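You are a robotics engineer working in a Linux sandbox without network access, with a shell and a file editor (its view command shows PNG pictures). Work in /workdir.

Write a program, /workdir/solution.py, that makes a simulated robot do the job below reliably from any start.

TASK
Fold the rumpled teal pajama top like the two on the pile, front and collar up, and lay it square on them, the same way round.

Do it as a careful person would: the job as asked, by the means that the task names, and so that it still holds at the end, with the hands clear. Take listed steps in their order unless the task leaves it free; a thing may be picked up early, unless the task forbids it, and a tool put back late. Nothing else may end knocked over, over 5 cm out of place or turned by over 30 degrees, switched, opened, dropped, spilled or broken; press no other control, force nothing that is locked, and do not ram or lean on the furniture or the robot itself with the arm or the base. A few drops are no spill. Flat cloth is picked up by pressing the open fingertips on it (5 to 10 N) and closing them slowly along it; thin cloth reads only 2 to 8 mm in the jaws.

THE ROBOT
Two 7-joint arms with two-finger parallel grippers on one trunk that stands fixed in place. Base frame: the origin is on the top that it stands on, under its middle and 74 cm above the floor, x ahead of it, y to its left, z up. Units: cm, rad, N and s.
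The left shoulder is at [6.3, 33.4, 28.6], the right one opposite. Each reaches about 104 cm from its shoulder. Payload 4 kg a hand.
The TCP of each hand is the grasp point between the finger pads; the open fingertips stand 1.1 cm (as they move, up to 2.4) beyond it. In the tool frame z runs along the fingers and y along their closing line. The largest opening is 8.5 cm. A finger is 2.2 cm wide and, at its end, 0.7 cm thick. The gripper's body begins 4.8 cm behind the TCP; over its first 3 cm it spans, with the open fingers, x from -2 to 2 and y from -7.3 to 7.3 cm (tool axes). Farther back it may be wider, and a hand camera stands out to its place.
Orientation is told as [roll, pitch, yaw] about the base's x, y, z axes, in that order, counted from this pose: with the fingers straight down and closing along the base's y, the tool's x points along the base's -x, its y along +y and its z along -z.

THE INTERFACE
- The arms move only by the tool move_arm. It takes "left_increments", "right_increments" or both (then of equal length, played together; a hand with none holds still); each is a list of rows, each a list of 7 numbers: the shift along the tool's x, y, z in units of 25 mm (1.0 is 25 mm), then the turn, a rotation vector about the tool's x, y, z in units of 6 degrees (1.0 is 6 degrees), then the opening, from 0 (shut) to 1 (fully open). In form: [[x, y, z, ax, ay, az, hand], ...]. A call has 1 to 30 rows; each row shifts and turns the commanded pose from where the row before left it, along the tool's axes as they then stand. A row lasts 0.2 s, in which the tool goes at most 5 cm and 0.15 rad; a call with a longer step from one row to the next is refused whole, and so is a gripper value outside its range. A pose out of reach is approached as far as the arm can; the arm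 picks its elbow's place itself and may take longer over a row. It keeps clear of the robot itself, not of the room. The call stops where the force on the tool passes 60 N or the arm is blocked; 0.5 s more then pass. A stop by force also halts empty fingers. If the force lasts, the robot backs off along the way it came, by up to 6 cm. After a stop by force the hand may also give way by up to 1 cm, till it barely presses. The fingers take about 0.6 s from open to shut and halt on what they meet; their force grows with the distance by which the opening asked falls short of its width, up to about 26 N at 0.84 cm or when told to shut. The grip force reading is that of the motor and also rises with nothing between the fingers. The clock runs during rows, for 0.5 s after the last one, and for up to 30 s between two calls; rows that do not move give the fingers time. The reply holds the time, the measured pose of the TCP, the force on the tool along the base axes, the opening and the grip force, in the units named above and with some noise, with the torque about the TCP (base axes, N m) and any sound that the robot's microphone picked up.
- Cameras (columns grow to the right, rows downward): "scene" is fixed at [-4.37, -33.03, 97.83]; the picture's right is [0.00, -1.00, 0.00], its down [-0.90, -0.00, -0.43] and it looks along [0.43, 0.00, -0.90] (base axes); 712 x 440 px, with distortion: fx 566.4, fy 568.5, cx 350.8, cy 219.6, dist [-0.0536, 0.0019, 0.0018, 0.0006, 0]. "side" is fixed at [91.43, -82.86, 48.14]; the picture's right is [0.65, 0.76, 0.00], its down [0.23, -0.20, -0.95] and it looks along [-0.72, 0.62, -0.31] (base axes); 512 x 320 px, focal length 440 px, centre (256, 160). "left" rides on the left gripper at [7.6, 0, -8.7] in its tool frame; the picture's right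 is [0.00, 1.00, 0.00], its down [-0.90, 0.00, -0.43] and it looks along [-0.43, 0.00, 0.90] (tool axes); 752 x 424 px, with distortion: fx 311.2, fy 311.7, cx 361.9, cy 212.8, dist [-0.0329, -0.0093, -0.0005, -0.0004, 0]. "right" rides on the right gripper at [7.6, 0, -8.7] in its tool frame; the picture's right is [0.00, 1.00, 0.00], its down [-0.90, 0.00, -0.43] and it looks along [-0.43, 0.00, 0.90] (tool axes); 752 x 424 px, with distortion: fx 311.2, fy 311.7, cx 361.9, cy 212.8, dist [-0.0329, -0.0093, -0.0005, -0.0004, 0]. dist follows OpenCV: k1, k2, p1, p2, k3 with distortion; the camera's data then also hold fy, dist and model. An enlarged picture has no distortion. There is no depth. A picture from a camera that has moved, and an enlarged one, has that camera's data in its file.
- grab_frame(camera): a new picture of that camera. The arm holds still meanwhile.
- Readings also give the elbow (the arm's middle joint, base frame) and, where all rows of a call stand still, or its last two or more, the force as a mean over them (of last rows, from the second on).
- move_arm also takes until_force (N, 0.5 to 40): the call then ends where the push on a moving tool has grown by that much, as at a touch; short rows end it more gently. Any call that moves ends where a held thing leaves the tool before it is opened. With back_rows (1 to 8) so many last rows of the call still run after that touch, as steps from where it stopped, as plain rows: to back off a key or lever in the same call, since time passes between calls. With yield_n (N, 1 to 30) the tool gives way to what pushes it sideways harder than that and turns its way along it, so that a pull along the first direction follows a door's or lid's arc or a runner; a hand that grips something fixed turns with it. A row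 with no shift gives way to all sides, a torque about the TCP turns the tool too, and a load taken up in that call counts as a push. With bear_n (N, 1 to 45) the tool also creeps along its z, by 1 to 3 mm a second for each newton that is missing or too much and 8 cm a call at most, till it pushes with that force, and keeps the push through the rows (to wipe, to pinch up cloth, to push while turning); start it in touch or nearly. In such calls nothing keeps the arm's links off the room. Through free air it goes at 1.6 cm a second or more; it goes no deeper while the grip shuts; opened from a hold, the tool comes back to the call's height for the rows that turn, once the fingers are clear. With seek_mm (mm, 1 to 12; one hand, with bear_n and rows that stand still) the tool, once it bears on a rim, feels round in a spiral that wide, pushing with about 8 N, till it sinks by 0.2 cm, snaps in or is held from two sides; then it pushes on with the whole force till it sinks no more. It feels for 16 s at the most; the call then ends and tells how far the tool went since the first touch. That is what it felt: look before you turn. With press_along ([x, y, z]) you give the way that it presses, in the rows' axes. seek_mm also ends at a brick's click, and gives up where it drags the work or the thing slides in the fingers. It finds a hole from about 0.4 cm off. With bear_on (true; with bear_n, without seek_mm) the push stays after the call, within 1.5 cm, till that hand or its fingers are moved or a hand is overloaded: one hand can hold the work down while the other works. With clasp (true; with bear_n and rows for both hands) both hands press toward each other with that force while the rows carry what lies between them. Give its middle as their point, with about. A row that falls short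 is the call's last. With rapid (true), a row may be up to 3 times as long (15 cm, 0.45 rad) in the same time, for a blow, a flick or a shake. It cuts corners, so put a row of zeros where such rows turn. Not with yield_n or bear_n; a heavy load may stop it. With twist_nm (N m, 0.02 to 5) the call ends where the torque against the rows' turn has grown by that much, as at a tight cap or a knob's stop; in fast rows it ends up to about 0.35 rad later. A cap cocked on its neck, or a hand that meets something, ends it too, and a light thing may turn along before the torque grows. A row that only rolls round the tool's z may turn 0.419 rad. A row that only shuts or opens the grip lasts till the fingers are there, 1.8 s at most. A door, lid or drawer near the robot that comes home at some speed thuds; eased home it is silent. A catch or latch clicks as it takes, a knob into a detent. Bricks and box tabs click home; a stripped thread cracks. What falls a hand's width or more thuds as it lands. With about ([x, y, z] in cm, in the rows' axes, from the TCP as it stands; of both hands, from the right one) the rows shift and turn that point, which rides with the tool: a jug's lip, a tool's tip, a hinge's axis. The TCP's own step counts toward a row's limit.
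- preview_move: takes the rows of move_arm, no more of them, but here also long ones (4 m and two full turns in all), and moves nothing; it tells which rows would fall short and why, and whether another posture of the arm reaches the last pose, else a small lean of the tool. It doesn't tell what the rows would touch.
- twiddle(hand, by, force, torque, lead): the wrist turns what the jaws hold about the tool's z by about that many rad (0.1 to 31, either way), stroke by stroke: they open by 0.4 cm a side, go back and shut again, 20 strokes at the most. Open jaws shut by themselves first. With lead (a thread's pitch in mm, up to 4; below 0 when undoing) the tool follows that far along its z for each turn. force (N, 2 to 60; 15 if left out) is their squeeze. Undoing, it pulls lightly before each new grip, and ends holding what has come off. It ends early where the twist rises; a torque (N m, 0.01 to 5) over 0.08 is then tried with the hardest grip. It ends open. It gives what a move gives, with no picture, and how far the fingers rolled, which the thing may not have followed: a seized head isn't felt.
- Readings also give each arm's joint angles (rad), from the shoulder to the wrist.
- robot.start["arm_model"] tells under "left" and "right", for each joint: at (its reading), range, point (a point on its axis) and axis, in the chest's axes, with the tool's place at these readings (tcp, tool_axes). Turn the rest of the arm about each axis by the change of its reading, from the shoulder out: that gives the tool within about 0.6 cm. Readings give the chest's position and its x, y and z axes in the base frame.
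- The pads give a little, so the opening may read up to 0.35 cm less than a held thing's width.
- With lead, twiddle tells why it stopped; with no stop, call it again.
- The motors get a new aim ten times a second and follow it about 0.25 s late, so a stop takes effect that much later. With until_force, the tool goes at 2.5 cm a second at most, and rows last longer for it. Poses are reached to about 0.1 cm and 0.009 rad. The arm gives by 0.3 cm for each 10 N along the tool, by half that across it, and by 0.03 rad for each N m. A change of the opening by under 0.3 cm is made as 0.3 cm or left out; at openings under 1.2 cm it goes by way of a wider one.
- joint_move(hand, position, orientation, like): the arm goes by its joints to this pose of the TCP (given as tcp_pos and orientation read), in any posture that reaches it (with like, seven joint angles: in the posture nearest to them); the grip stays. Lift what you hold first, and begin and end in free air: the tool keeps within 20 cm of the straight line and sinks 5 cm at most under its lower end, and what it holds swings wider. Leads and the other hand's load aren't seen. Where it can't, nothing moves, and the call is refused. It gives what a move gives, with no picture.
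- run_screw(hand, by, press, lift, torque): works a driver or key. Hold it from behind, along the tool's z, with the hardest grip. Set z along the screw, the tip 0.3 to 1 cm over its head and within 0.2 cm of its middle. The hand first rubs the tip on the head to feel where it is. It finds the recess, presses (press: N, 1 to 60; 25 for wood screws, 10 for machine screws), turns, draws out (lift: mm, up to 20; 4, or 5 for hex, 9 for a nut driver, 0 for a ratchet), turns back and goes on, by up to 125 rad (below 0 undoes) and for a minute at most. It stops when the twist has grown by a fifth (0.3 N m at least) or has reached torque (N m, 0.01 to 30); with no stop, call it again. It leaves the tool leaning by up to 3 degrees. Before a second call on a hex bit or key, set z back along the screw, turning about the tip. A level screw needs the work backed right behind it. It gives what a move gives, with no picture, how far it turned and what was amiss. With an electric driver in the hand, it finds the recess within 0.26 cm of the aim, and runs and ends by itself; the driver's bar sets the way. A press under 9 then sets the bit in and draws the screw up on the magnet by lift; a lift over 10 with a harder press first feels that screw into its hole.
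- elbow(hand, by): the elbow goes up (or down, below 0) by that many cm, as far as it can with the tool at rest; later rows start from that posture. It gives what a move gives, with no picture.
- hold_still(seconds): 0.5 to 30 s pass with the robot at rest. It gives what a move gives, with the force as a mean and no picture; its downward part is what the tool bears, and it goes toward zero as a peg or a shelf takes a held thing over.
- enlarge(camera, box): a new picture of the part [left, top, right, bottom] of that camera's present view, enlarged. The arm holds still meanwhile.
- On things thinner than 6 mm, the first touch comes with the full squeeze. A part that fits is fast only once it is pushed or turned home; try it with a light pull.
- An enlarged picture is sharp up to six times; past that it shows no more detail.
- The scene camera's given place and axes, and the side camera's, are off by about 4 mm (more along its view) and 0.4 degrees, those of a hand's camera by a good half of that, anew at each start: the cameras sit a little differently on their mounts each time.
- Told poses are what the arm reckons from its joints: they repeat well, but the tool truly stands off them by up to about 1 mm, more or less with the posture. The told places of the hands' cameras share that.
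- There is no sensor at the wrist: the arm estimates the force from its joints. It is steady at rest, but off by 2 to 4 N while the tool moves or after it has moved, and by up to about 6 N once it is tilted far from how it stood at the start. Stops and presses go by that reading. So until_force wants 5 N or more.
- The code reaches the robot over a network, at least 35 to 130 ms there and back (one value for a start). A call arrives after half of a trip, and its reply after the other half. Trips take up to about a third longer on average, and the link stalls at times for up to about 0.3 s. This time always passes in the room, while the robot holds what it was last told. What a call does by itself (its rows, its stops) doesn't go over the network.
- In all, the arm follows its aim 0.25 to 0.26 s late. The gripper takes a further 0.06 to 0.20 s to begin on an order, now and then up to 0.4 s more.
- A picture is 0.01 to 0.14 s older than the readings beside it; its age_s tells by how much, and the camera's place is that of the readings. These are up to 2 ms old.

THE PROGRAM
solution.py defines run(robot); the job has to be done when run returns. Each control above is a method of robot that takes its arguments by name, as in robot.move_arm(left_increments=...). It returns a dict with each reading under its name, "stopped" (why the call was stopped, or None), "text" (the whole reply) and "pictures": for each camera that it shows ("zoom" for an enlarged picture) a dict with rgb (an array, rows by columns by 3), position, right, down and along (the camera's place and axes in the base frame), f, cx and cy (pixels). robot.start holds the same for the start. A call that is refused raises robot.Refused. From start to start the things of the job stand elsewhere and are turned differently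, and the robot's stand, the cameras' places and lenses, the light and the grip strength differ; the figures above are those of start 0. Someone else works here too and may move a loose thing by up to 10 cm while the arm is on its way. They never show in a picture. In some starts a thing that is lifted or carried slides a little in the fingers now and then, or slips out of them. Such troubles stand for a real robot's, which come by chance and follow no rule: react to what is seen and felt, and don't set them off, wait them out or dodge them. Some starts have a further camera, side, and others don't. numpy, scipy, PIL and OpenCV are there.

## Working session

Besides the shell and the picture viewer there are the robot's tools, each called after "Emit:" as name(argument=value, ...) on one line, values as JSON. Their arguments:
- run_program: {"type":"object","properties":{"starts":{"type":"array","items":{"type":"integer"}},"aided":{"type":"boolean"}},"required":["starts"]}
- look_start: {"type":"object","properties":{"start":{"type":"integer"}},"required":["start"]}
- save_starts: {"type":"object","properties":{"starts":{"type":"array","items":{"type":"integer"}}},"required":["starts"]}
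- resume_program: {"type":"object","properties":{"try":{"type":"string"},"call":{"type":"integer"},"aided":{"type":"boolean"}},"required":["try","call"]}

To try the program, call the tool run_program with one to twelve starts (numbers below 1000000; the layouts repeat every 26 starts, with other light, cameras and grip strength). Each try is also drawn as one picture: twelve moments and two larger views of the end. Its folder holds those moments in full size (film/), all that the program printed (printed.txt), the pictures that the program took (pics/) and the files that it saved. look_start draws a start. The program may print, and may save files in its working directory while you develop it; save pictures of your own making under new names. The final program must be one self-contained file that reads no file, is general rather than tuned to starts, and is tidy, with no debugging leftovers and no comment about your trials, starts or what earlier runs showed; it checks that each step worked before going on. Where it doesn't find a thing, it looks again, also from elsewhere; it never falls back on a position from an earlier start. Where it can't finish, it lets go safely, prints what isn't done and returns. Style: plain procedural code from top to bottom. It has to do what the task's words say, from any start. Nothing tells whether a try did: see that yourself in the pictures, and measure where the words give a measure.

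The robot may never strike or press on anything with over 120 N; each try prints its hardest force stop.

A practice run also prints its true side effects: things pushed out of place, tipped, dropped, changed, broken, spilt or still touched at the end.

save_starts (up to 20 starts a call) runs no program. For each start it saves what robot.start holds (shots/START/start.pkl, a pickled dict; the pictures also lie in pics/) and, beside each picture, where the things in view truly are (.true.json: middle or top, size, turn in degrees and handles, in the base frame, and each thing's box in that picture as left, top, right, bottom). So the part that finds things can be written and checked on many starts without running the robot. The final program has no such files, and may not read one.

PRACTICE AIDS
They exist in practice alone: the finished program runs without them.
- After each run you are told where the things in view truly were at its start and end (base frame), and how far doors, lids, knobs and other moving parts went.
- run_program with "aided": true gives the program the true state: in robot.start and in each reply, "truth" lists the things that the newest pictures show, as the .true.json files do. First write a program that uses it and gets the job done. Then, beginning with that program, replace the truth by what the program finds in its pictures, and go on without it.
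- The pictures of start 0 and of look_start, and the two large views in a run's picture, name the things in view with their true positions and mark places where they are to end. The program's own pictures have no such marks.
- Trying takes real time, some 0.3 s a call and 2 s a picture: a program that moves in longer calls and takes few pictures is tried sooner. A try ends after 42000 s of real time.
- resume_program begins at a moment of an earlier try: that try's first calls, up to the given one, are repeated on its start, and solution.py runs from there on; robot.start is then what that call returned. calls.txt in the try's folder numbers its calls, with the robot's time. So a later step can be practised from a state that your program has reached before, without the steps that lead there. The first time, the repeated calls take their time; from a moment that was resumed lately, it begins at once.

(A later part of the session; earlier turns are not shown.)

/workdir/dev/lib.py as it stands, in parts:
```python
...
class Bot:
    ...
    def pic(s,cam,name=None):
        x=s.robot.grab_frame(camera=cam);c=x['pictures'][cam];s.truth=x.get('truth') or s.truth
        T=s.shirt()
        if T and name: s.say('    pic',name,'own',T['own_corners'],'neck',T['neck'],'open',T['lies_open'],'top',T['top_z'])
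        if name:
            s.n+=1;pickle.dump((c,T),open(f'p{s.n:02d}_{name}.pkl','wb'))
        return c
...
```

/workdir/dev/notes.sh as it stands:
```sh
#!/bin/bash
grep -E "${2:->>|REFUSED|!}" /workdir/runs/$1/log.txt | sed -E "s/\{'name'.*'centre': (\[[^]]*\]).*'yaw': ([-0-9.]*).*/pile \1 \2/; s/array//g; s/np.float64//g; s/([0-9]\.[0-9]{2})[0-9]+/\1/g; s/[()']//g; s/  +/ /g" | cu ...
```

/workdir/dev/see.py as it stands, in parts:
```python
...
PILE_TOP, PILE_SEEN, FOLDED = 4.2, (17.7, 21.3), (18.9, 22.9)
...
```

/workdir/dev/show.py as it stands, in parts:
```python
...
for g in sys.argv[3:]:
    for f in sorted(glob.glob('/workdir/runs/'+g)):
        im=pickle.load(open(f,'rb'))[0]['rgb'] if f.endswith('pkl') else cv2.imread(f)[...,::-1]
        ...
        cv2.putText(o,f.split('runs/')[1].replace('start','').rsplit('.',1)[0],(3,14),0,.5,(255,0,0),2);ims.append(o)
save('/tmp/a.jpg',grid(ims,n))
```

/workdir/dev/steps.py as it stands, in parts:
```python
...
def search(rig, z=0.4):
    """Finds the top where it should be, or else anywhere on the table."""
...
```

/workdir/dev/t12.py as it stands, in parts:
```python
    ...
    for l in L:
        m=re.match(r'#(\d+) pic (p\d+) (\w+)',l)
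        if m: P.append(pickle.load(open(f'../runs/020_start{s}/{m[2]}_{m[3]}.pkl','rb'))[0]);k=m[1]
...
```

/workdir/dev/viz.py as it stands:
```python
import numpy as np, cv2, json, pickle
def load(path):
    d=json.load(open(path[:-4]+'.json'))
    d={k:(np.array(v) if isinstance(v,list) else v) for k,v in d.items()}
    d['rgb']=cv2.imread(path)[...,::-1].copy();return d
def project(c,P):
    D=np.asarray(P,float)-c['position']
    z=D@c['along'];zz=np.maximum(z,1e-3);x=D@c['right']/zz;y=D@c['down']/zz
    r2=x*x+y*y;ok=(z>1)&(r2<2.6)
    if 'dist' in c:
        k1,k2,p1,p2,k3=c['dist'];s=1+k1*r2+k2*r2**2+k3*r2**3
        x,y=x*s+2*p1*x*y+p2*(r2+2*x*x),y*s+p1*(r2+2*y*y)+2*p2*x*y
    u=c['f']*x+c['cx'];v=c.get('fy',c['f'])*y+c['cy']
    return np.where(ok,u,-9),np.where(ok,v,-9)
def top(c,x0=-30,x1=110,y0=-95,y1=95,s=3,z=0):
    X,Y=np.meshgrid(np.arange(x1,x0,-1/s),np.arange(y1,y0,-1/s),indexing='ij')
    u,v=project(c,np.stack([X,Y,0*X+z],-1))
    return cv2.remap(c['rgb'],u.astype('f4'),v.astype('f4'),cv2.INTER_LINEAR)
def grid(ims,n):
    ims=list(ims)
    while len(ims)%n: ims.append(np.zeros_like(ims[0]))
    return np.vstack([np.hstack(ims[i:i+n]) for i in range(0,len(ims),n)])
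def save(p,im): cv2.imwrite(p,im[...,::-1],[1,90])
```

Emit:
run_program(starts=[1,0,4,15,10,25,23,5,6,14,2,24], aided=true)

```text
start 1: the program ran to its end; ended at 528 s after 170 calls; force stops 0; side effects: none; picture: runs/021_start1/film.png
truly, at the start (base frame, cm): teal pajama top middle [66.9, -50.0, 2.2], its own corners (two of the hem, then the upper outer ends) [[71.4, -53.3, 0.3], [66.2, -50.0, 0.2], [70.7, -44.1, 0.1], [59.1, -59.6, 0.2]], the middle of its top edge [61.6, -47.8, 0.2], 22% lying open
truly, at the end (base frame, cm): teal pajama top middle [85.4, -31.7, 5.4], its own corners (two of the hem, then the upper outer ends) [[78.5, -27.5, 4.9], [83.2, -22.0, 5.1], [88.3, -30.4, 4.6], [80.7, -34.3, 5.0]], the middle of its top edge [78.1, -23.5, 3.3], 27% lying open; folded pajama top middle [86.1, -32.5, 3.1], turned 46.0 degrees; folded pajama top middle [83.7, -30.5, 1.0], turned 44.0 degrees
The top lies folded on the pile.

start 0: the program ran to its end; ended at 554 s after 163 calls; force stops 0; side effects: none; picture: runs/021_start0/film.png
truly, at the start (base frame, cm): teal pajama top middle [30.4, -25.7, 2.2], its own corners (two of the hem, then the upper outer ends) [[31.8, -31.1, 0.3], [29.9, -25.2, 0.2], [37.1, -23.6, 0.1], [18.3, -28.0, 0.2]], the middle of its top edge [27.8, -20.6, 0.2], 22% lying open; folded pajama top middle [57.7, -26.4, 3.1], turned 1.0 degrees; folded pajama top middle [57.6, -25.6, 1.0], turned -1.0 degrees
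truly, at the end (base frame, cm): teal pajama top middle [52.2, 27.9, 0.6], its own corners (two of the hem, then the upper outer ends) [[31.4, 12.1, 0.2], [32.4, 44.0, 0.7], [62.3, 51.3, 0.2], [62.6, 3.4, 1.2]], the middle of its top edge [52.0, 27.8, 0.6], 71% lying open; folded pajama top middle [57.7, -26.4, 3.1], turned 1.0 degrees; folded pajama top middle [57.6, -25.6, 1.0], turned -1.0 degrees; bath boat board middle [50.0, 21.0, -19.6], turned -90.0 degrees
Not done: the top could not be spread out, so it is not folded

start 4: the program ran to its end; ended at 404 s after 138 calls; force stops 0; side effects: none; picture: runs/021_start4/film.png
truly, at the start (base frame, cm): teal pajama top middle [46.1, 0.5, 2.2], its own corners (two of the hem, then the upper outer ends) [[50.5, 3.8, 0.3], [45.8, -0.2, 0.2], [41.5, 5.8, 0.1], [52.9, -9.8, 0.2]], the middle of its top edge [42.4, -4.0, 0.2], 22% lying open; folded pajama top middle [56.4, 27.7, 3.1], turned 91.0 degrees; folded pajama top middle [55.6, 27.6, 1.0], turned 89.0 degrees
truly, at the end (base frame, cm): teal pajama top middle [56.8, 27.4, 5.4], its own corners (two of the hem, then the upper outer ends) [[49.7, 23.3, 5.0], [50.6, 31.2, 5.3], [58.9, 26.0, 5.0], [52.7, 27.6, 5.3]], the middle of its top edge [45.2, 29.0, 4.3], 27% lying open; folded pajama top middle [56.2, 29.4, 3.1], turned 92.0 degrees; folded pajama top middle [55.5, 28.0, 1.0], turned 90.0 degrees
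The top lies folded on the pile.

start 15: the program ran to its end; ended at 667 s after 197 calls; force stops 0; side effects: none; picture: runs/021_start15/film.png
truly, at the start (base frame, cm): teal pajama top middle [60.5, 52.9, 2.2], its own corners (two of the hem, then the upper outer ends) [[61.6, 58.3, 0.3], [60.7, 52.2, 0.2], [53.6, 53.9, 0.1], [72.4, 49.6, 0.2]], the middle of its top edge [60.6, 47.1, 0.2], 22% lying open; folded pajama top middle [37.9, 70.1, 3.1], turned 136.0 degrees; folded pajama top middle [37.5, 69.4, 1.0], turned 134.0 degrees
truly, at the end (base frame, cm): teal pajama top middle [52.2, 36.2, 1.4], its own corners (two of the hem, then the upper outer ends) [[46.3, 23.9, 0.2], [32.8, 30.2, 0.2], [49.2, 26.0, 2.4], [59.7, 39.8, 4.2]], the middle of its top edge [68.9, 38.4, 0.2], 44% lying open; folded pajama top middle [37.9, 70.1, 3.1], turned 136.0 degrees; folded pajama top middle [37.5, 69.4, 1.0], turned 134.0 degrees
Not done: the top could not be spread out, so it is not folded

start 10: the program ran to its end; ended at 538 s after 158 calls; force stops 0; side effects: none; picture: runs/021_start10/film.png
truly, at the start (base frame, cm): teal pajama top middle [26.8, -15.5, 2.2], its own corners (two of the hem, then the upper outer ends) [[27.7, -21.0, 0.3], [26.4, -15.0, 0.2], [33.7, -14.1, 0.1], [14.6, -16.6, 0.2]], the middle of its top edge [24.7, -10.2, 0.2], 22% lying open; folded pajama top middle [52.7, -21.4, 3.1], turned 1.0 degrees; folded pajama top middle [52.6, -20.6, 1.0], turned -1.0 degrees
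truly, at the end (base frame, cm): teal pajama top middle [39.1, 21.5, 0.8], its own corners (two of the hem, then the upper outer ends) [[38.2, 43.1, 1.9], [43.8, 42.7, 1.8], [41.8, 13.6, 0.5], [33.4, 9.5, 1.5]], the middle of its top edge [37.5, 3.2, 0.2], 51% lying open
Not done: the top does not lie neatly folded on the pile

start 25: the program ran to its end; ended at 375 s after 128 calls; force stops 0; side effects: none; picture: runs/021_start25/film.png
truly, at the start (base frame, cm): teal pajama top middle [44.4, 25.9, 2.2], its own corners (two of the hem, then the upper outer ends) [[45.3, 31.4, 0.3], [44.7, 25.2, 0.2], [37.5, 26.5, 0.1], [56.5, 23.3, 0.2]], the middle of its top edge [44.9, 20.1, 0.2], 22% lying open; folded pajama top middle [27.3, 45.3, 3.1], turned 136.0 degrees; folded pajama top middle [26.9, 44.7, 1.0], turned 134.0 degrees
truly, at the end (base frame, cm): teal pajama top middle [28.0, 46.2, 5.4], its own corners (two of the hem, then the upper outer ends) [[24.3, 36.9, 5.0], [19.4, 41.5, 5.4], [31.3, 43.1, 5.1], [30.8, 44.3, 5.5]], the middle of its top edge [19.1, 38.6, 4.3], 28% lying open; folded pajama top middle [26.1, 46.2, 3.1], turned 140.0 degrees; folded pajama top middle [26.7, 44.8, 1.0], turned 135.0 degrees
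The top lies folded on the pile.

start 23: the program ran to its end; ended at 367 s after 113 calls; force stops 0; side effects: none; picture: runs/021_start23/film.png
truly, at the start (base frame, cm): teal pajama top middle [43.5, 2.9, 2.2], its own corners (two of the hem, then the upper outer ends) [[47.9, 6.3, 0.3], [43.2, 2.2, 0.2], [38.9, 8.1, 0.1], [50.5, -7.3, 0.2]], the middle of its top edge [39.9, -1.6, 0.2], 22% lying open; folded pajama top middle [46.4, 27.7, 3.1], turned 91.0 degrees; folded pajama top middle [45.6, 27.6, 1.0], turned 89.0 degrees
truly, at the end (base frame, cm): teal pajama top middle [34.6, -8.5, 0.6], its own corners (two of the hem, then the upper outer ends) [[47.5, -29.4, 1.4], [27.2, -32.6, 1.3], [18.8, 2.8, 0.1], [32.3, 0.0, 1.4]], the middle of its top edge [33.7, 11.2, 0.2], 69% lying open
Not done: the top does not lie neatly folded on the pile

start 5: the program ran to its end; ended at 771 s after 234 calls; force stops 0; side effects: pajama top is still touched; picture: runs/021_start5/film.png
truly, at the start (base frame, cm): teal pajama top middle [38.1, -29.4, 2.2], its own corners (two of the hem, then the upper outer ends) [[42.5, -32.8, 0.3], [37.4, -29.3, 0.2], [42.0, -23.6, 0.1], [30.0, -38.7, 0.2]], the middle of its top edge [32.9, -27.0, 0.2], 22% lying open; folded pajama top middle [59.5, -6.1, 3.1], turned 46.0 degrees; folded pajama top middle [58.8, -5.7, 1.0], turned 44.0 degrees
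truly, at the end (base frame, cm): teal pajama top middle [24.0, -16.3, 1.2], its own corners (two of the hem, then the upper outer ends) [[-0.4, -27.9, 0.9], [15.1, -20.1, 3.2], [44.4, -6.8, 2.8], [13.3, -14.0, 0.1]], the middle of its top edge [37.3, -13.4, 0.2], 33% lying open; folded pajama top middle [59.5, -6.1, 3.1], turned 46.0 degrees; folded pajama top middle [58.8, -5.7, 1.0], turned 44.0 degrees
Not done: the top could not be spread out, so it is not folded

start 6: the program ran to its end; ended at 623 s after 199 calls; force stops 0; side effects: none; picture: runs/021_start6/film.png
truly, at the start (base frame, cm): teal pajama top middle [20.0, 16.0, 2.2], its own corners (two of the hem, then the upper outer ends) [[16.4, 20.2, 0.3], [20.6, 15.7, 0.2], [14.8, 11.2, 0.1], [29.9, 23.2, 0.2]], the middle of its top edge [24.5, 12.5, 0.2], 22% lying open
truly, at the end (base frame, cm): teal pajama top middle [-15.2, -8.0, 1.3], its own corners (two of the hem, then the upper outer ends) [[-11.5, -16.1, 0.9], [-16.2, -15.5, 1.0], [-19.6, -8.1, 0.9], [-18.6, -12.2, 1.9]], the middle of its top edge [-15.8, -20.0, 0.8], 27% lying open; folded pajama top middle [-12.7, 21.4, 3.1], turned -179.0 degrees; folded pajama top middle [-12.6, 20.6, 1.0], turned 179.0 degrees
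Not done: the top does not lie neatly folded on the pile

start 14: the program ran to its end; ended at 774 s after 238 calls; force stops 0; side effects: none; picture: runs/021_start14/film.png
truly, at the start (base frame, cm): teal pajama top middle [32.1, -13.3, 2.2], its own corners (two of the hem, then the upper outer ends) [[37.5, -14.4, 0.3], [31.4, -13.5, 0.2], [33.1, -6.3, 0.1], [28.9, -25.2, 0.2]], the middle of its top edge [26.3, -13.4, 0.2], 22% lying open; folded pajama top middle [52.4, 1.0, 3.1], turned 46.0 degrees; folded pajama top middle [51.8, 1.4, 1.0], turned 44.0 degrees
truly, at the end (base frame, cm): teal pajama top middle [23.9, 5.3, 1.7], its own corners (two of the hem, then the upper outer ends) [[25.9, 16.5, 0.2], [19.5, 7.5, 0.3], [21.6, -21.5, 0.5], [26.0, 26.2, 1.4]], the middle of its top edge [30.1, 3.5, 0.5], 33% lying open; folded pajama top middle [52.6, 1.0, 3.1], turned 44.0 degrees; folded pajama top middle [51.9, 1.5, 1.0], turned 44.0 degrees
Not done: the top could not be spread out, so it is not folded

start 2: the program ran to its end; ended at 295 s after 118 calls; force stops 0; side effects: none; picture: runs/021_start2/film.png
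truly, at the start (base frame, cm): teal pajama top middle [29.5, -18.0, 2.2], its own corners (two of the hem, then the upper outer ends) [[34.8, -19.8, 0.3], [28.8, -18.2, 0.2], [31.4, -11.3, 0.1], [24.8, -29.4, 0.2]], the middle of its top edge [23.8, -17.4, 0.2], 22% lying open; folded pajama top middle [45.3, 1.0, 3.1], turned 46.0 degrees; folded pajama top middle [44.7, 1.4, 1.0], turned 44.0 degrees
truly, at the end (base frame, cm): teal pajama top middle [-17.0, 6.2, 3.7], its own corners (two of the hem, then the upper outer ends) [[-20.1, 10.7, 0.2], [-12.5, 9.4, 4.7], [-24.9, 4.4, 0.1], [-10.2, 7.9, 0.1]], the middle of its top edge [-24.3, 8.2, 1.0], 15% lying open
Not done: the top could not be spread out, so it is not folded

start 24: the program ran to its end; ended at 804 s after 276 calls; force stops 0; side effects: pajama top is still touched; picture: runs/021_start24/film.png
truly, at the start (base frame, cm): teal pajama top middle [23.6, -2.2, 2.2], its own corners (two of the hem, then the upper outer ends) [[28.6, 0.3, 0.3], [23.2, -2.8, 0.2], [20.1, 3.9, 0.1], [28.4, -13.5, 0.2]], the middle of its top edge [19.1, -5.9, 0.2], 22% lying open; folded pajama top middle [26.4, 27.7, 3.1], turned 91.0 degrees; folded pajama top middle [25.6, 27.6, 1.0], turned 89.0 degrees
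truly, at the end (base frame, cm): teal pajama top middle [-10.7, -0.5, 3.3], its own corners (two of the hem, then the upper outer ends) [[-4.3, -3.3, 1.5], [1.5, 8.3, 2.7], [5.9, 3.8, 3.7], [-26.9, -13.2, 0.1]], the middle of its top edge [-6.9, -2.6, 1.9], 25% lying open
Not done: the top could not be spread out, so it is not folded
```

```bash
cd /workdir/dev; cat > seq.py <<'E'
import sys,glob,pickle,re
from viz import *
# usage: seq.py ncols size half runglob[:kinds] : merged pictures that precede a STATE/FOLDED/STACK note
n=int(sys.argv[1]);W=int(sys.argv[2]);H0=float(sys.argv[3]);ims=[]
def merged(C,m,H,z):
    s=W/(2*H);X,Y=np.meshgrid(m[0]+H-np.arange(W)/s,m[1]+H-np.arange(W)/s,indexing='ij');P=np.stack([X,Y,0*X+z],-1);out=np.zeros((W,W,3),'u1');best=np.zeros((W,W))
    for k,c in enumerate(C):
        u,v=project(c,P);x=(u-c['cx'])/c['f'];y=(v-c['cy'])/c['f']
        q=((u>0)&(u<750)&(v>0)&(v<422))*(1-k*.01+(y<np.interp(abs(x),[0.29,0.31,0.47,0.7],[0.6,0.12,0.12,0.4])))
        im=cv2.remap(c['rgb'],u.astype('f4'),v.astype('f4'),cv2.INTER_LINEAR);out[q>best]=im[q>best];best=np.maximum(best,q)
    return out
for g in sys.argv[4:]:
  g,_,kinds=g.partition(':');kinds=kinds or 'STATE|FOLDED|STACK|STRIP'
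  for d in sorted(glob.glob('/workdir/runs/'+g.replace('_','_start'))):
    pics=[];miss=''
    for l in open(d+'/log.txt'):
        m=re.match(r'#(\d+) pic (p\d+) (\w+)',l)
        if m: pics.append(m)
        if l.startswith('>> MISS'): miss=' M'
        k=re.match(r'>> (%s)'%kinds,l)
        if k and pics:
            D=[pickle.load(open(f'{d}/{p[2]}_{p[3]}.pkl','rb')) for p in pics[-3:]];T=D[-1][1];H=H0*(.55 if k[1]=='STACK' else 1)
            v=re.search(r'mid \[ *([-\d.]+) +([-\d.]+) *\] ([\d.]+)',l);m=np.round([float(v[1]),float(v[2])]);z=float(v[3])
            s=W/(2*H);t=merged([x[0] for x in D],m,H,z)
            if T:
                for i,p in enumerate(T['own_corners']+[T['neck']]): cv2.circle(t,(int((m[1]+H-p[1])*s),int((m[0]+H-p[0])*s)),2,[(255,0,0),(255,0,0),(255,255,0),(255,255,0),(255,0,255)][i],-1)
            cv2.putText(t,d.split('start')[1]+' #'+pics[-1][1]+' %d,%d'%tuple(m)+miss,(3,13),0,.45,(255,0,0),2 if W>250 else 1);ims.append(t);cur=(t,m,H,s)
        if l.startswith('>> lay') and 'STATE' in kinds and ims:
            t,m,H,s=cur
            for a,b in re.findall(r'array\(\[ *([-\d.]+) *, *([-\d.]+)',l): cv2.circle(t,(int((m[1]+H-float(b))*s),int((m[0]+H-float(a))*s)),6,(0,0,255),1)
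        if l.startswith('>>'): pics=[];miss=miss if 'MISS' in l else ''
save('/tmp/a.jpg',grid(ims,n))
E
python3 seq.py 11 175 33 021_1:STATE 021_4:STATE 021_25:STATE 021_23:STATE 021_10:STATE 021_0:STATE 021_15:STATE; for s in 1 0 4 15 10 25 23 5 6 14 2 24; do echo $s states $(grep -c STATE ../runs/021_start$s/log.txt) miss $(grep -c MISS ../runs/021_start$s/log.txt) refused $(grep -c REFUSED ../runs/021_start$s/log.txt) reach $(grep -c 'out of reach' ../runs/021_start$s/log.txt); done
```

```text
1 states 9 miss 0 refused 1 reach 0
0 states 14 miss 6 refused 0 reach 0
4 states 6 miss 0 refused 1 reach 0
15 states 14 miss 3 refused 0 reach 0
10 states 9 miss 3 refused 0 reach 0
25 states 5 miss 0 refused 1 reach 0
23 states 7 miss 0 refused 0 reach 0
5 states 14 miss 5 refused 6 reach 27
6 states 8 miss 0 refused 2 reach 8
14 states 14 miss 4 refused 7 reach 28
2 states 3 miss 0 refused 4 reach 12
24 states 14 miss 8 refused 16 reach 25
```

View /tmp/a.jpg

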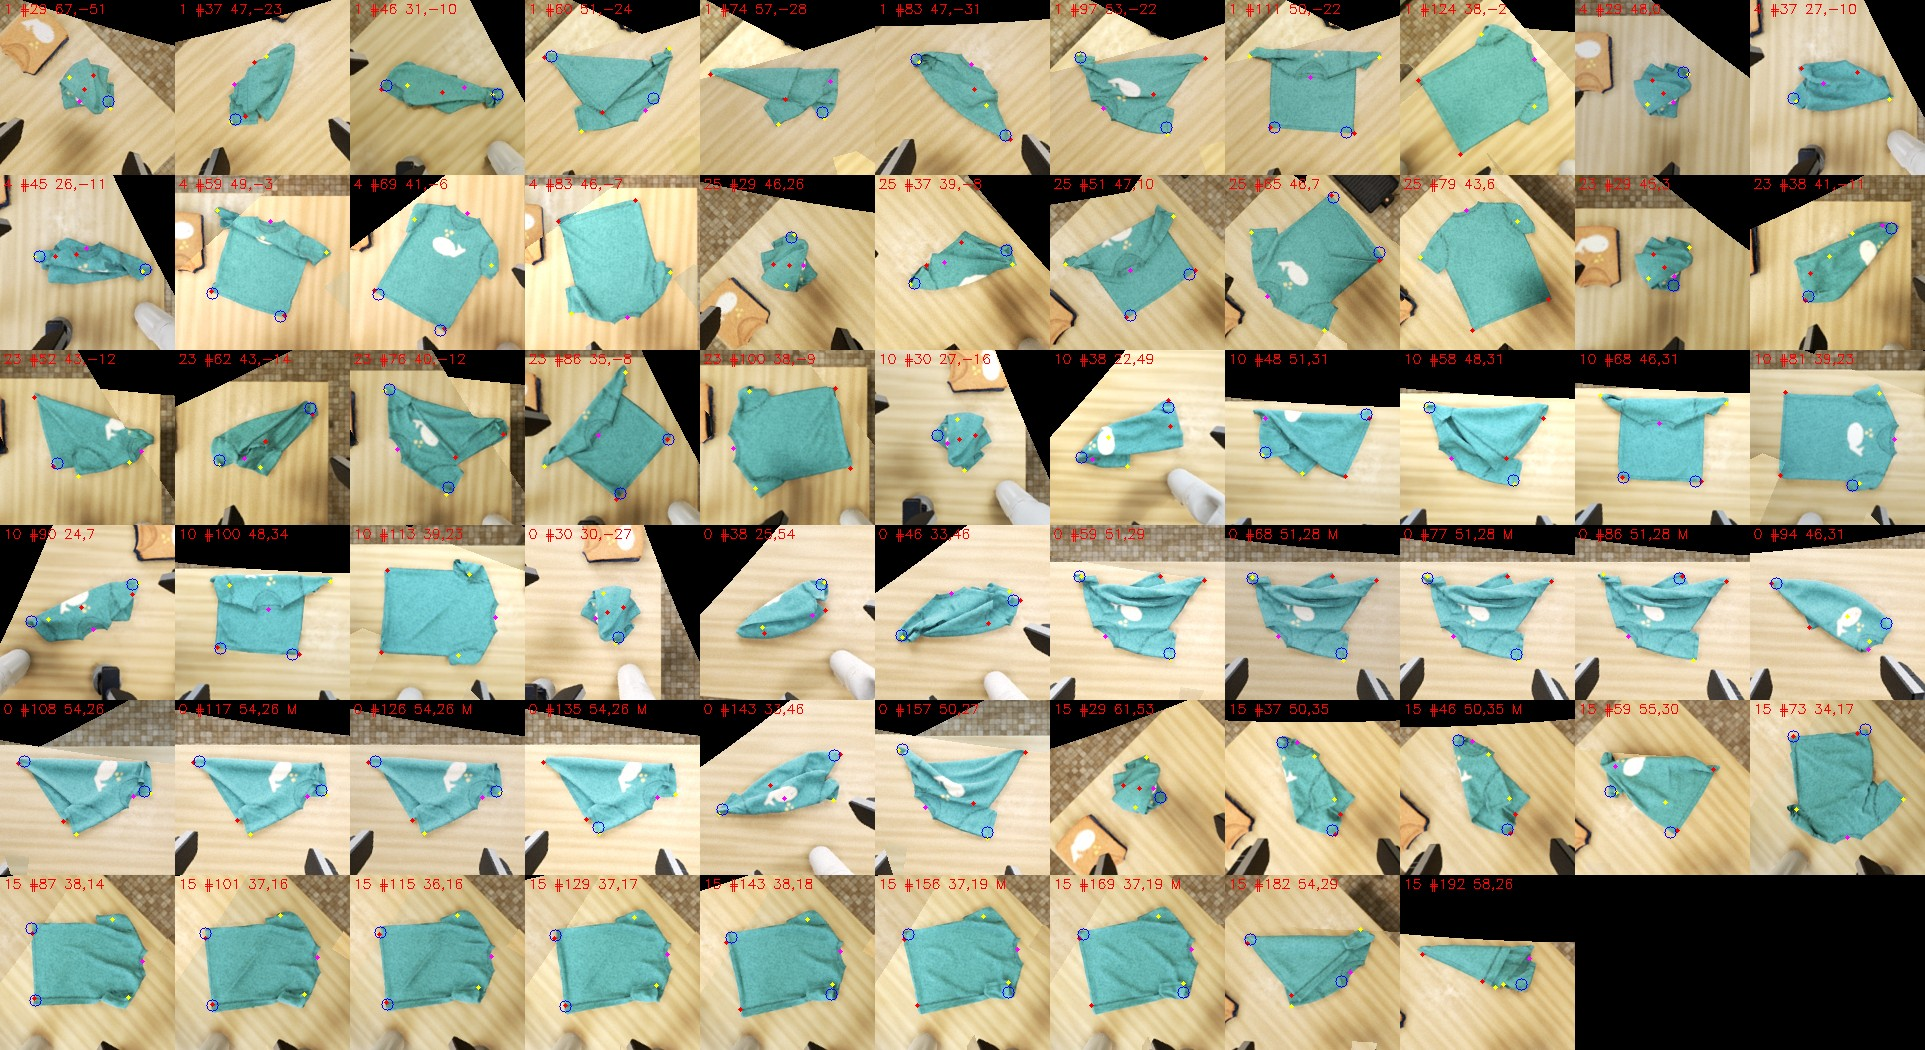

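```bash
cd /workdir; ls; ls dev; wc -l dev/*.py; cat dev/core.py
```

```text
dev
pics
runs
shots
solution.py
start0
__pycache__
act.py
build.py
core.py
dbg.py
ed.py
exp.py
lay.py
lib.py
lib_old.py
mock.py
mosaic.py
notes.sh
plan.py
see.py
seq.py
show.py
steps.py
t1.py
t10.py
t11.py
t12.py
t13.py
t2.py
t3.py
t4.py
t5.py
t6.py
t7.py
t8.py
t9.py
tops.py
viz.py
worlds.pkl
  102 dev/act.py
   19 dev/build.py
  199 dev/core.py
   37 dev/dbg.py
   10 dev/ed.py
   48 dev/exp.py
   20 dev/lay.py
  163 dev/lib.py
  166 dev/lib_old.py
   40 dev/mock.py
   16 dev/mosaic.py
  192 dev/plan.py
  258 dev/see.py
   32 dev/seq.py
   11 dev/show.py
  290 dev/steps.py
   14 dev/t1.py
   15 dev/t10.py
   22 dev/t11.py
   13 dev/t12.py
   17 dev/t13.py
   20 dev/t2.py
   15 dev/t3.py
   18 dev/t4.py
   17 dev/t5.py
   16 dev/t6.py
    6 dev/t7.py
   20 dev/t8.py
    8 dev/t9.py
   14 dev/tops.py
   23 dev/viz.py
 1841 total
from functools import lru_cache
from itertools import combinations, permutations
from types import SimpleNamespace

import cv2
import numpy as np
from numpy.linalg import norm
from scipy import ndimage
from scipy.optimize import least_squares
from scipy.spatial.transform import Rotation

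HANDS = ("left", "right")
OTHER = {"left": "right", "right": "left"}
SHOULDER = {"left": np.array([6.0, 33.0, 28.6]), "right": np.array([6.0, -33.0, 28.6])}
POST = np.array([5.0, 0.0])
FEET = (POST, SHOULDER["left"][:2], SHOULDER["right"][:2])
UPPER_ARM, FOREARM, HAND, TIP = 42.1, 31.4, 33.3, 2.33
DOWN = np.diag([-1.0, 1.0, -1.0])
OPEN, HOVER = 8.5, 11


def unit(v):
    return np.asarray(v, float) / max(norm(v), 1e-9)


def way(degrees):
    return np.stack([np.cos(np.radians(degrees)), np.sin(np.radians(degrees))], -1)


def angle(v):
    return np.degrees(np.arctan2(v[..., 1], v[..., 0]))


def nearest(a, reference, period=180):
    return (a - reference + period / 2) % period - period / 2 + reference


def bearing(hand, p):
    return angle(np.asarray(p[:2]) - SHOULDER[hand][:2])


def tool_axes(pose):
    lean = Rotation.from_rotvec([pose[6], -pose[5], 0], degrees=True)
    return (lean * Rotation.from_euler("z", pose[3], degrees=True)).as_matrix() @ DOWN


def tcp(pose):
    return pose[:3] - TIP * tool_axes(pose)[:, 2]


def read_pose(reply, hand, gap, yaw=None):
    axes = Rotation.from_euler("xyz", reply[hand + "_orientation"]).as_matrix() @ DOWN
    tip = np.array(reply[hand + "_tcp_pos"]) + TIP * axes[:, 2]
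    lean = unit(axes[:2, 2]) * np.degrees(np.arccos(np.clip(-axes[2, 2], -1, 1)))
    upright = Rotation.from_rotvec([lean[1], -lean[0], 0], degrees=True).as_matrix().T @ axes @ DOWN
    if yaw is None:
        roll = np.degrees(reply[hand + "_joint angles"][6])
        yaw = bearing(hand, tip) + 180 + (roll if hand == "right" else -roll)
    return np.array([*tip, nearest(angle(upright[:, 0]), yaw, 360), gap, *lean])


def arm_shape(hand, point, leans):
    """For each lean: how far the arm is past its limits, and points along its links."""
    size = np.radians(norm(leans, axis=1))[:, None]
    axis = np.hstack([np.radians(leans) * np.sinc(size / np.pi), -np.cos(size)])
    wrist = point[..., :3] - HAND * axis
    arm = wrist - SHOULDER[hand]
    span, out = norm(arm, axis=1), norm(arm[:, :2], axis=1) + 1e-6
    d = np.clip(span, 20, 73)
    rise = np.arctan2(out, arm[:, 2]) - np.arccos((d * d + UPPER_ARM**2 - FOREARM**2) / (2 * d * UPPER_ARM))
    elbow = SHOULDER[hand] + UPPER_ARM * np.column_stack([arm[:, :2] * (np.sin(rise) / out)[:, None], np.cos(rise)])
    bend = np.degrees(np.arccos(np.clip(np.sum((wrist - elbow) * axis, 1) / norm(wrist - elbow, axis=1), -1, 1)))
    links = [elbow + (SHOULDER[hand] - elbow) * t for t in (0.67, 0.33)] + [elbow + (wrist - elbow) * t for t in (0, 0.33, 0.67, 1)]
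    links = np.stack(links + [point[..., :3] - axis * t for t in (23, 13)], 1)
    post = norm(links[:, :, :2] - POST, axis=2).min(1)
    foot = np.minimum(*(norm(links[:, -2:, :2] - SHOULDER[h][:2], axis=2).min(1) for h in HANDS))
    excess = np.maximum.reduce([27.5 - span, span - 70.5, (bend - 106) / 3, 14 - out, 13 - post, 15 - foot, 0 * span])
    return excess, links


LEANS = np.array([[0, 0]] + [r * way(a) for r in range(5, 70, 5) for a in range(0, 360, 15)], float)


def choose_leans(points, before=None, level=False):
    """Leans that keep the arms within their limits and apart; and a cost, mostly the cm still amiss."""
    options, cost, links = {}, {}, {}
    for hand, point in points.items():
        options[hand] = np.outer(np.arange(-60, 61, 3.0), way(point[3])) if level else LEANS
        excess, links[hand] = arm_shape(hand, point, options[hand])
        if level:
            links[hand] = np.hstack([links[hand], arm_shape(hand, point[:3] + [0, 0, HOVER], options[hand])[1]])
        cost[hand] = np.sum(options[hand] ** 2, 1) / 400 + 5 * excess
        if before:
            cost[hand] += np.sum((options[hand] - before[hand]) ** 2, 1) / 400
    if len(points) == 1:
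        best = np.argmin(cost[hand])
        return {hand: options[hand][best]}, cost[hand][best] / 5
    few = {hand: np.argsort(cost[hand])[:80] for hand in HANDS}
    a, b = (links[hand][few[hand]].reshape(-1, 3) for hand in HANDS)
    apart = np.sqrt(np.maximum(np.sum(a * a, 1)[:, None] + np.sum(b * b, 1) - 2 * a @ b.T, 0))
    count = links["left"].shape[1]
    crowd = np.maximum(18 - apart.reshape(len(few["left"]), count, -1, count).min((1, 3)), 0)
    total = cost["left"][few["left"], None] + cost["right"][few["right"]] + 2 * crowd
    i, j = np.unravel_index(np.argmin(total), total.shape)
    best = {"left": few["left"][i], "right": few["right"][j]}
    return {h: options[h][best[h]] for h in HANDS}, total[i, j] / 5


def play(rig, poses, step=4.5):
    """Takes the hands through their lists of poses together. True if they got to the end."""
    goals = [dict(zip(poses, goal)) for goal in zip(*poses.values())]
    for _ in range(10):
        now = {hand: rig.pose[hand] for hand in poses}
        rows = {hand: [] for hand in poses}
        for _ in range(30):
            change = {hand: goals[0][hand] - now[hand] for hand in poses}
            parts = 1 + int(max(max(norm(c[:3]) / step + norm(c[5:]) / 90, (abs(c[3]) + norm(c[5:])) / 8) for c in change.values()))
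            for hand in poses:
                pose, axes = now[hand] + change[hand] / parts, tool_axes(now[hand])
                shift = axes.T @ (tcp(pose) - tcp(now[hand])) / 2.5
                spin = Rotation.from_matrix(axes.T @ tool_axes(pose)).as_rotvec(degrees=True) / 6
                rows[hand].append([*shift.tolist(), *spin.tolist(), float(np.clip(pose[4] / OPEN, 0, 1))])
                now[hand] = pose
            goals = goals[1:] if parts == 1 else goals
            if not goals:
                break
        rig.reply = rig.robot.move_arm(**{hand + "_increments": rows[hand] for hand in poses})
        real = {hand: read_pose(rig.reply, hand, now[hand][4], now[hand][3]) for hand in poses}
        if rig.reply["stopped"]:
            rig.pose.update({hand: shifted(real[hand], gap=0 if holds(rig, hand) else rig.reply[hand + "_finger_gap"]) for hand in poses})
            return False
        short = max(norm(real[hand][:3] - now[hand][:3]) for hand in poses) > 1.5
        rig.pose.update(real if short or "out of reach" in rig.reply["text"] else now)
        if not goals:
            return not short
    return False


def holds(rig, hand):
    return 0.06 < rig.reply[hand + "_finger_gap"] < 1.8 and rig.reply[hand + "_grasp_force"] > 4


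def glide(rig, paths, step=4.5):
    """Moves along lists of points [x, y, z, yaw, gap], with the leans that the arms need."""
    now = {hand: rig.pose[hand] for hand in paths}
    poses = {hand: [] for hand in paths}
    for k in range(len(next(iter(paths.values())))):
        start = {hand: now[hand][:5] for hand in paths}
        n = int(max(norm(paths[hand][k][:3] - start[hand][:3]) for hand in paths) / 13) + 1
        for i in range(1, n + 1):
            points = {hand: start[hand] + (paths[hand][k] - start[hand]) * i / n for hand in paths}
            leans, _ = choose_leans(points, {hand: now[hand][5:] for hand in paths})
            for hand in paths:
                now[hand] = np.array([*points[hand], *leans[hand]])
                now[hand][3] = np.clip(now[hand][3], *(bearing(hand, now[hand]) + [25, 335]))
                poses[hand].append(now[hand])
    return play(rig, poses, step)


def shifted(pose, shift=(0, 0), rise=0.0, gap=None):
    return pose + [shift[0], shift[1], rise, 0, 0 if gap is None else gap - pose[4], 0, 0]


def finger_yaw(hand, p, inward, turn=0):
    """The yaw that closes the fingers along `inward` and leaves the wrist room for a later turn."""
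    return nearest(angle(inward) + 90, bearing(hand, p) + 180 - turn / 2)


CAMERA_AT, CAMERA_TILT = np.array([7.6, 0.0, -8.7 - TIP]), 25.5


def view_pose(hand, target, height):
    """The pose from which the hand's camera has the target clear of the fingers, from as nearly above as it can."""
    out = way(bearing(hand, target))
    best = None
    for slant in np.arange(-24, 56, 2.0):
        pose = np.array([0, 0, 0, angle(out) + 180, OPEN, *(out * (slant - 11 + CAMERA_TILT))])
        pose[:3] = [*(target - out * height * np.tan(np.radians(slant))), height] - tool_axes(pose) @ CAMERA_AT
        cost = abs(slant) + 20 * arm_shape(hand, pose, pose[None, 5:])[0][0]
        if best is None or cost < best[0]:
            best = cost, pose
    return best[1]


def swing(rig, hand, pose):
    """Takes an empty hand to a pose by its joints, which also brings the elbow back up."""
    side = 1 if hand == "right" else -1
    turn = bearing(hand, pose)
    like = [side * np.radians(turn), 0.3, 0, 1.5, 0, 1.0, side * np.radians(nearest(pose[3] - turn - 180, 0, 360))]
    orientation = Rotation.from_matrix(tool_axes(pose) @ DOWN).as_euler("xyz")
    try:
        rig.reply = rig.robot.joint_move(hand=hand, position=tcp(pose).tolist(), orientation=orientation.tolist(), like=[float(q) for q in like])
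        rig.pose[hand] = np.array([*pose[:3], nearest(pose[3], turn + 180, 360), rig.pose[hand][4], *pose[5:]])
    except rig.robot.Refused:
        play(rig, {hand: [pose]})


def note(rig, *a):  #dbg
    rig.robot.say(">>", *[np.round(x, 2) if isinstance(x, (float, np.ndarray)) else x for x in a])  #dbg
```

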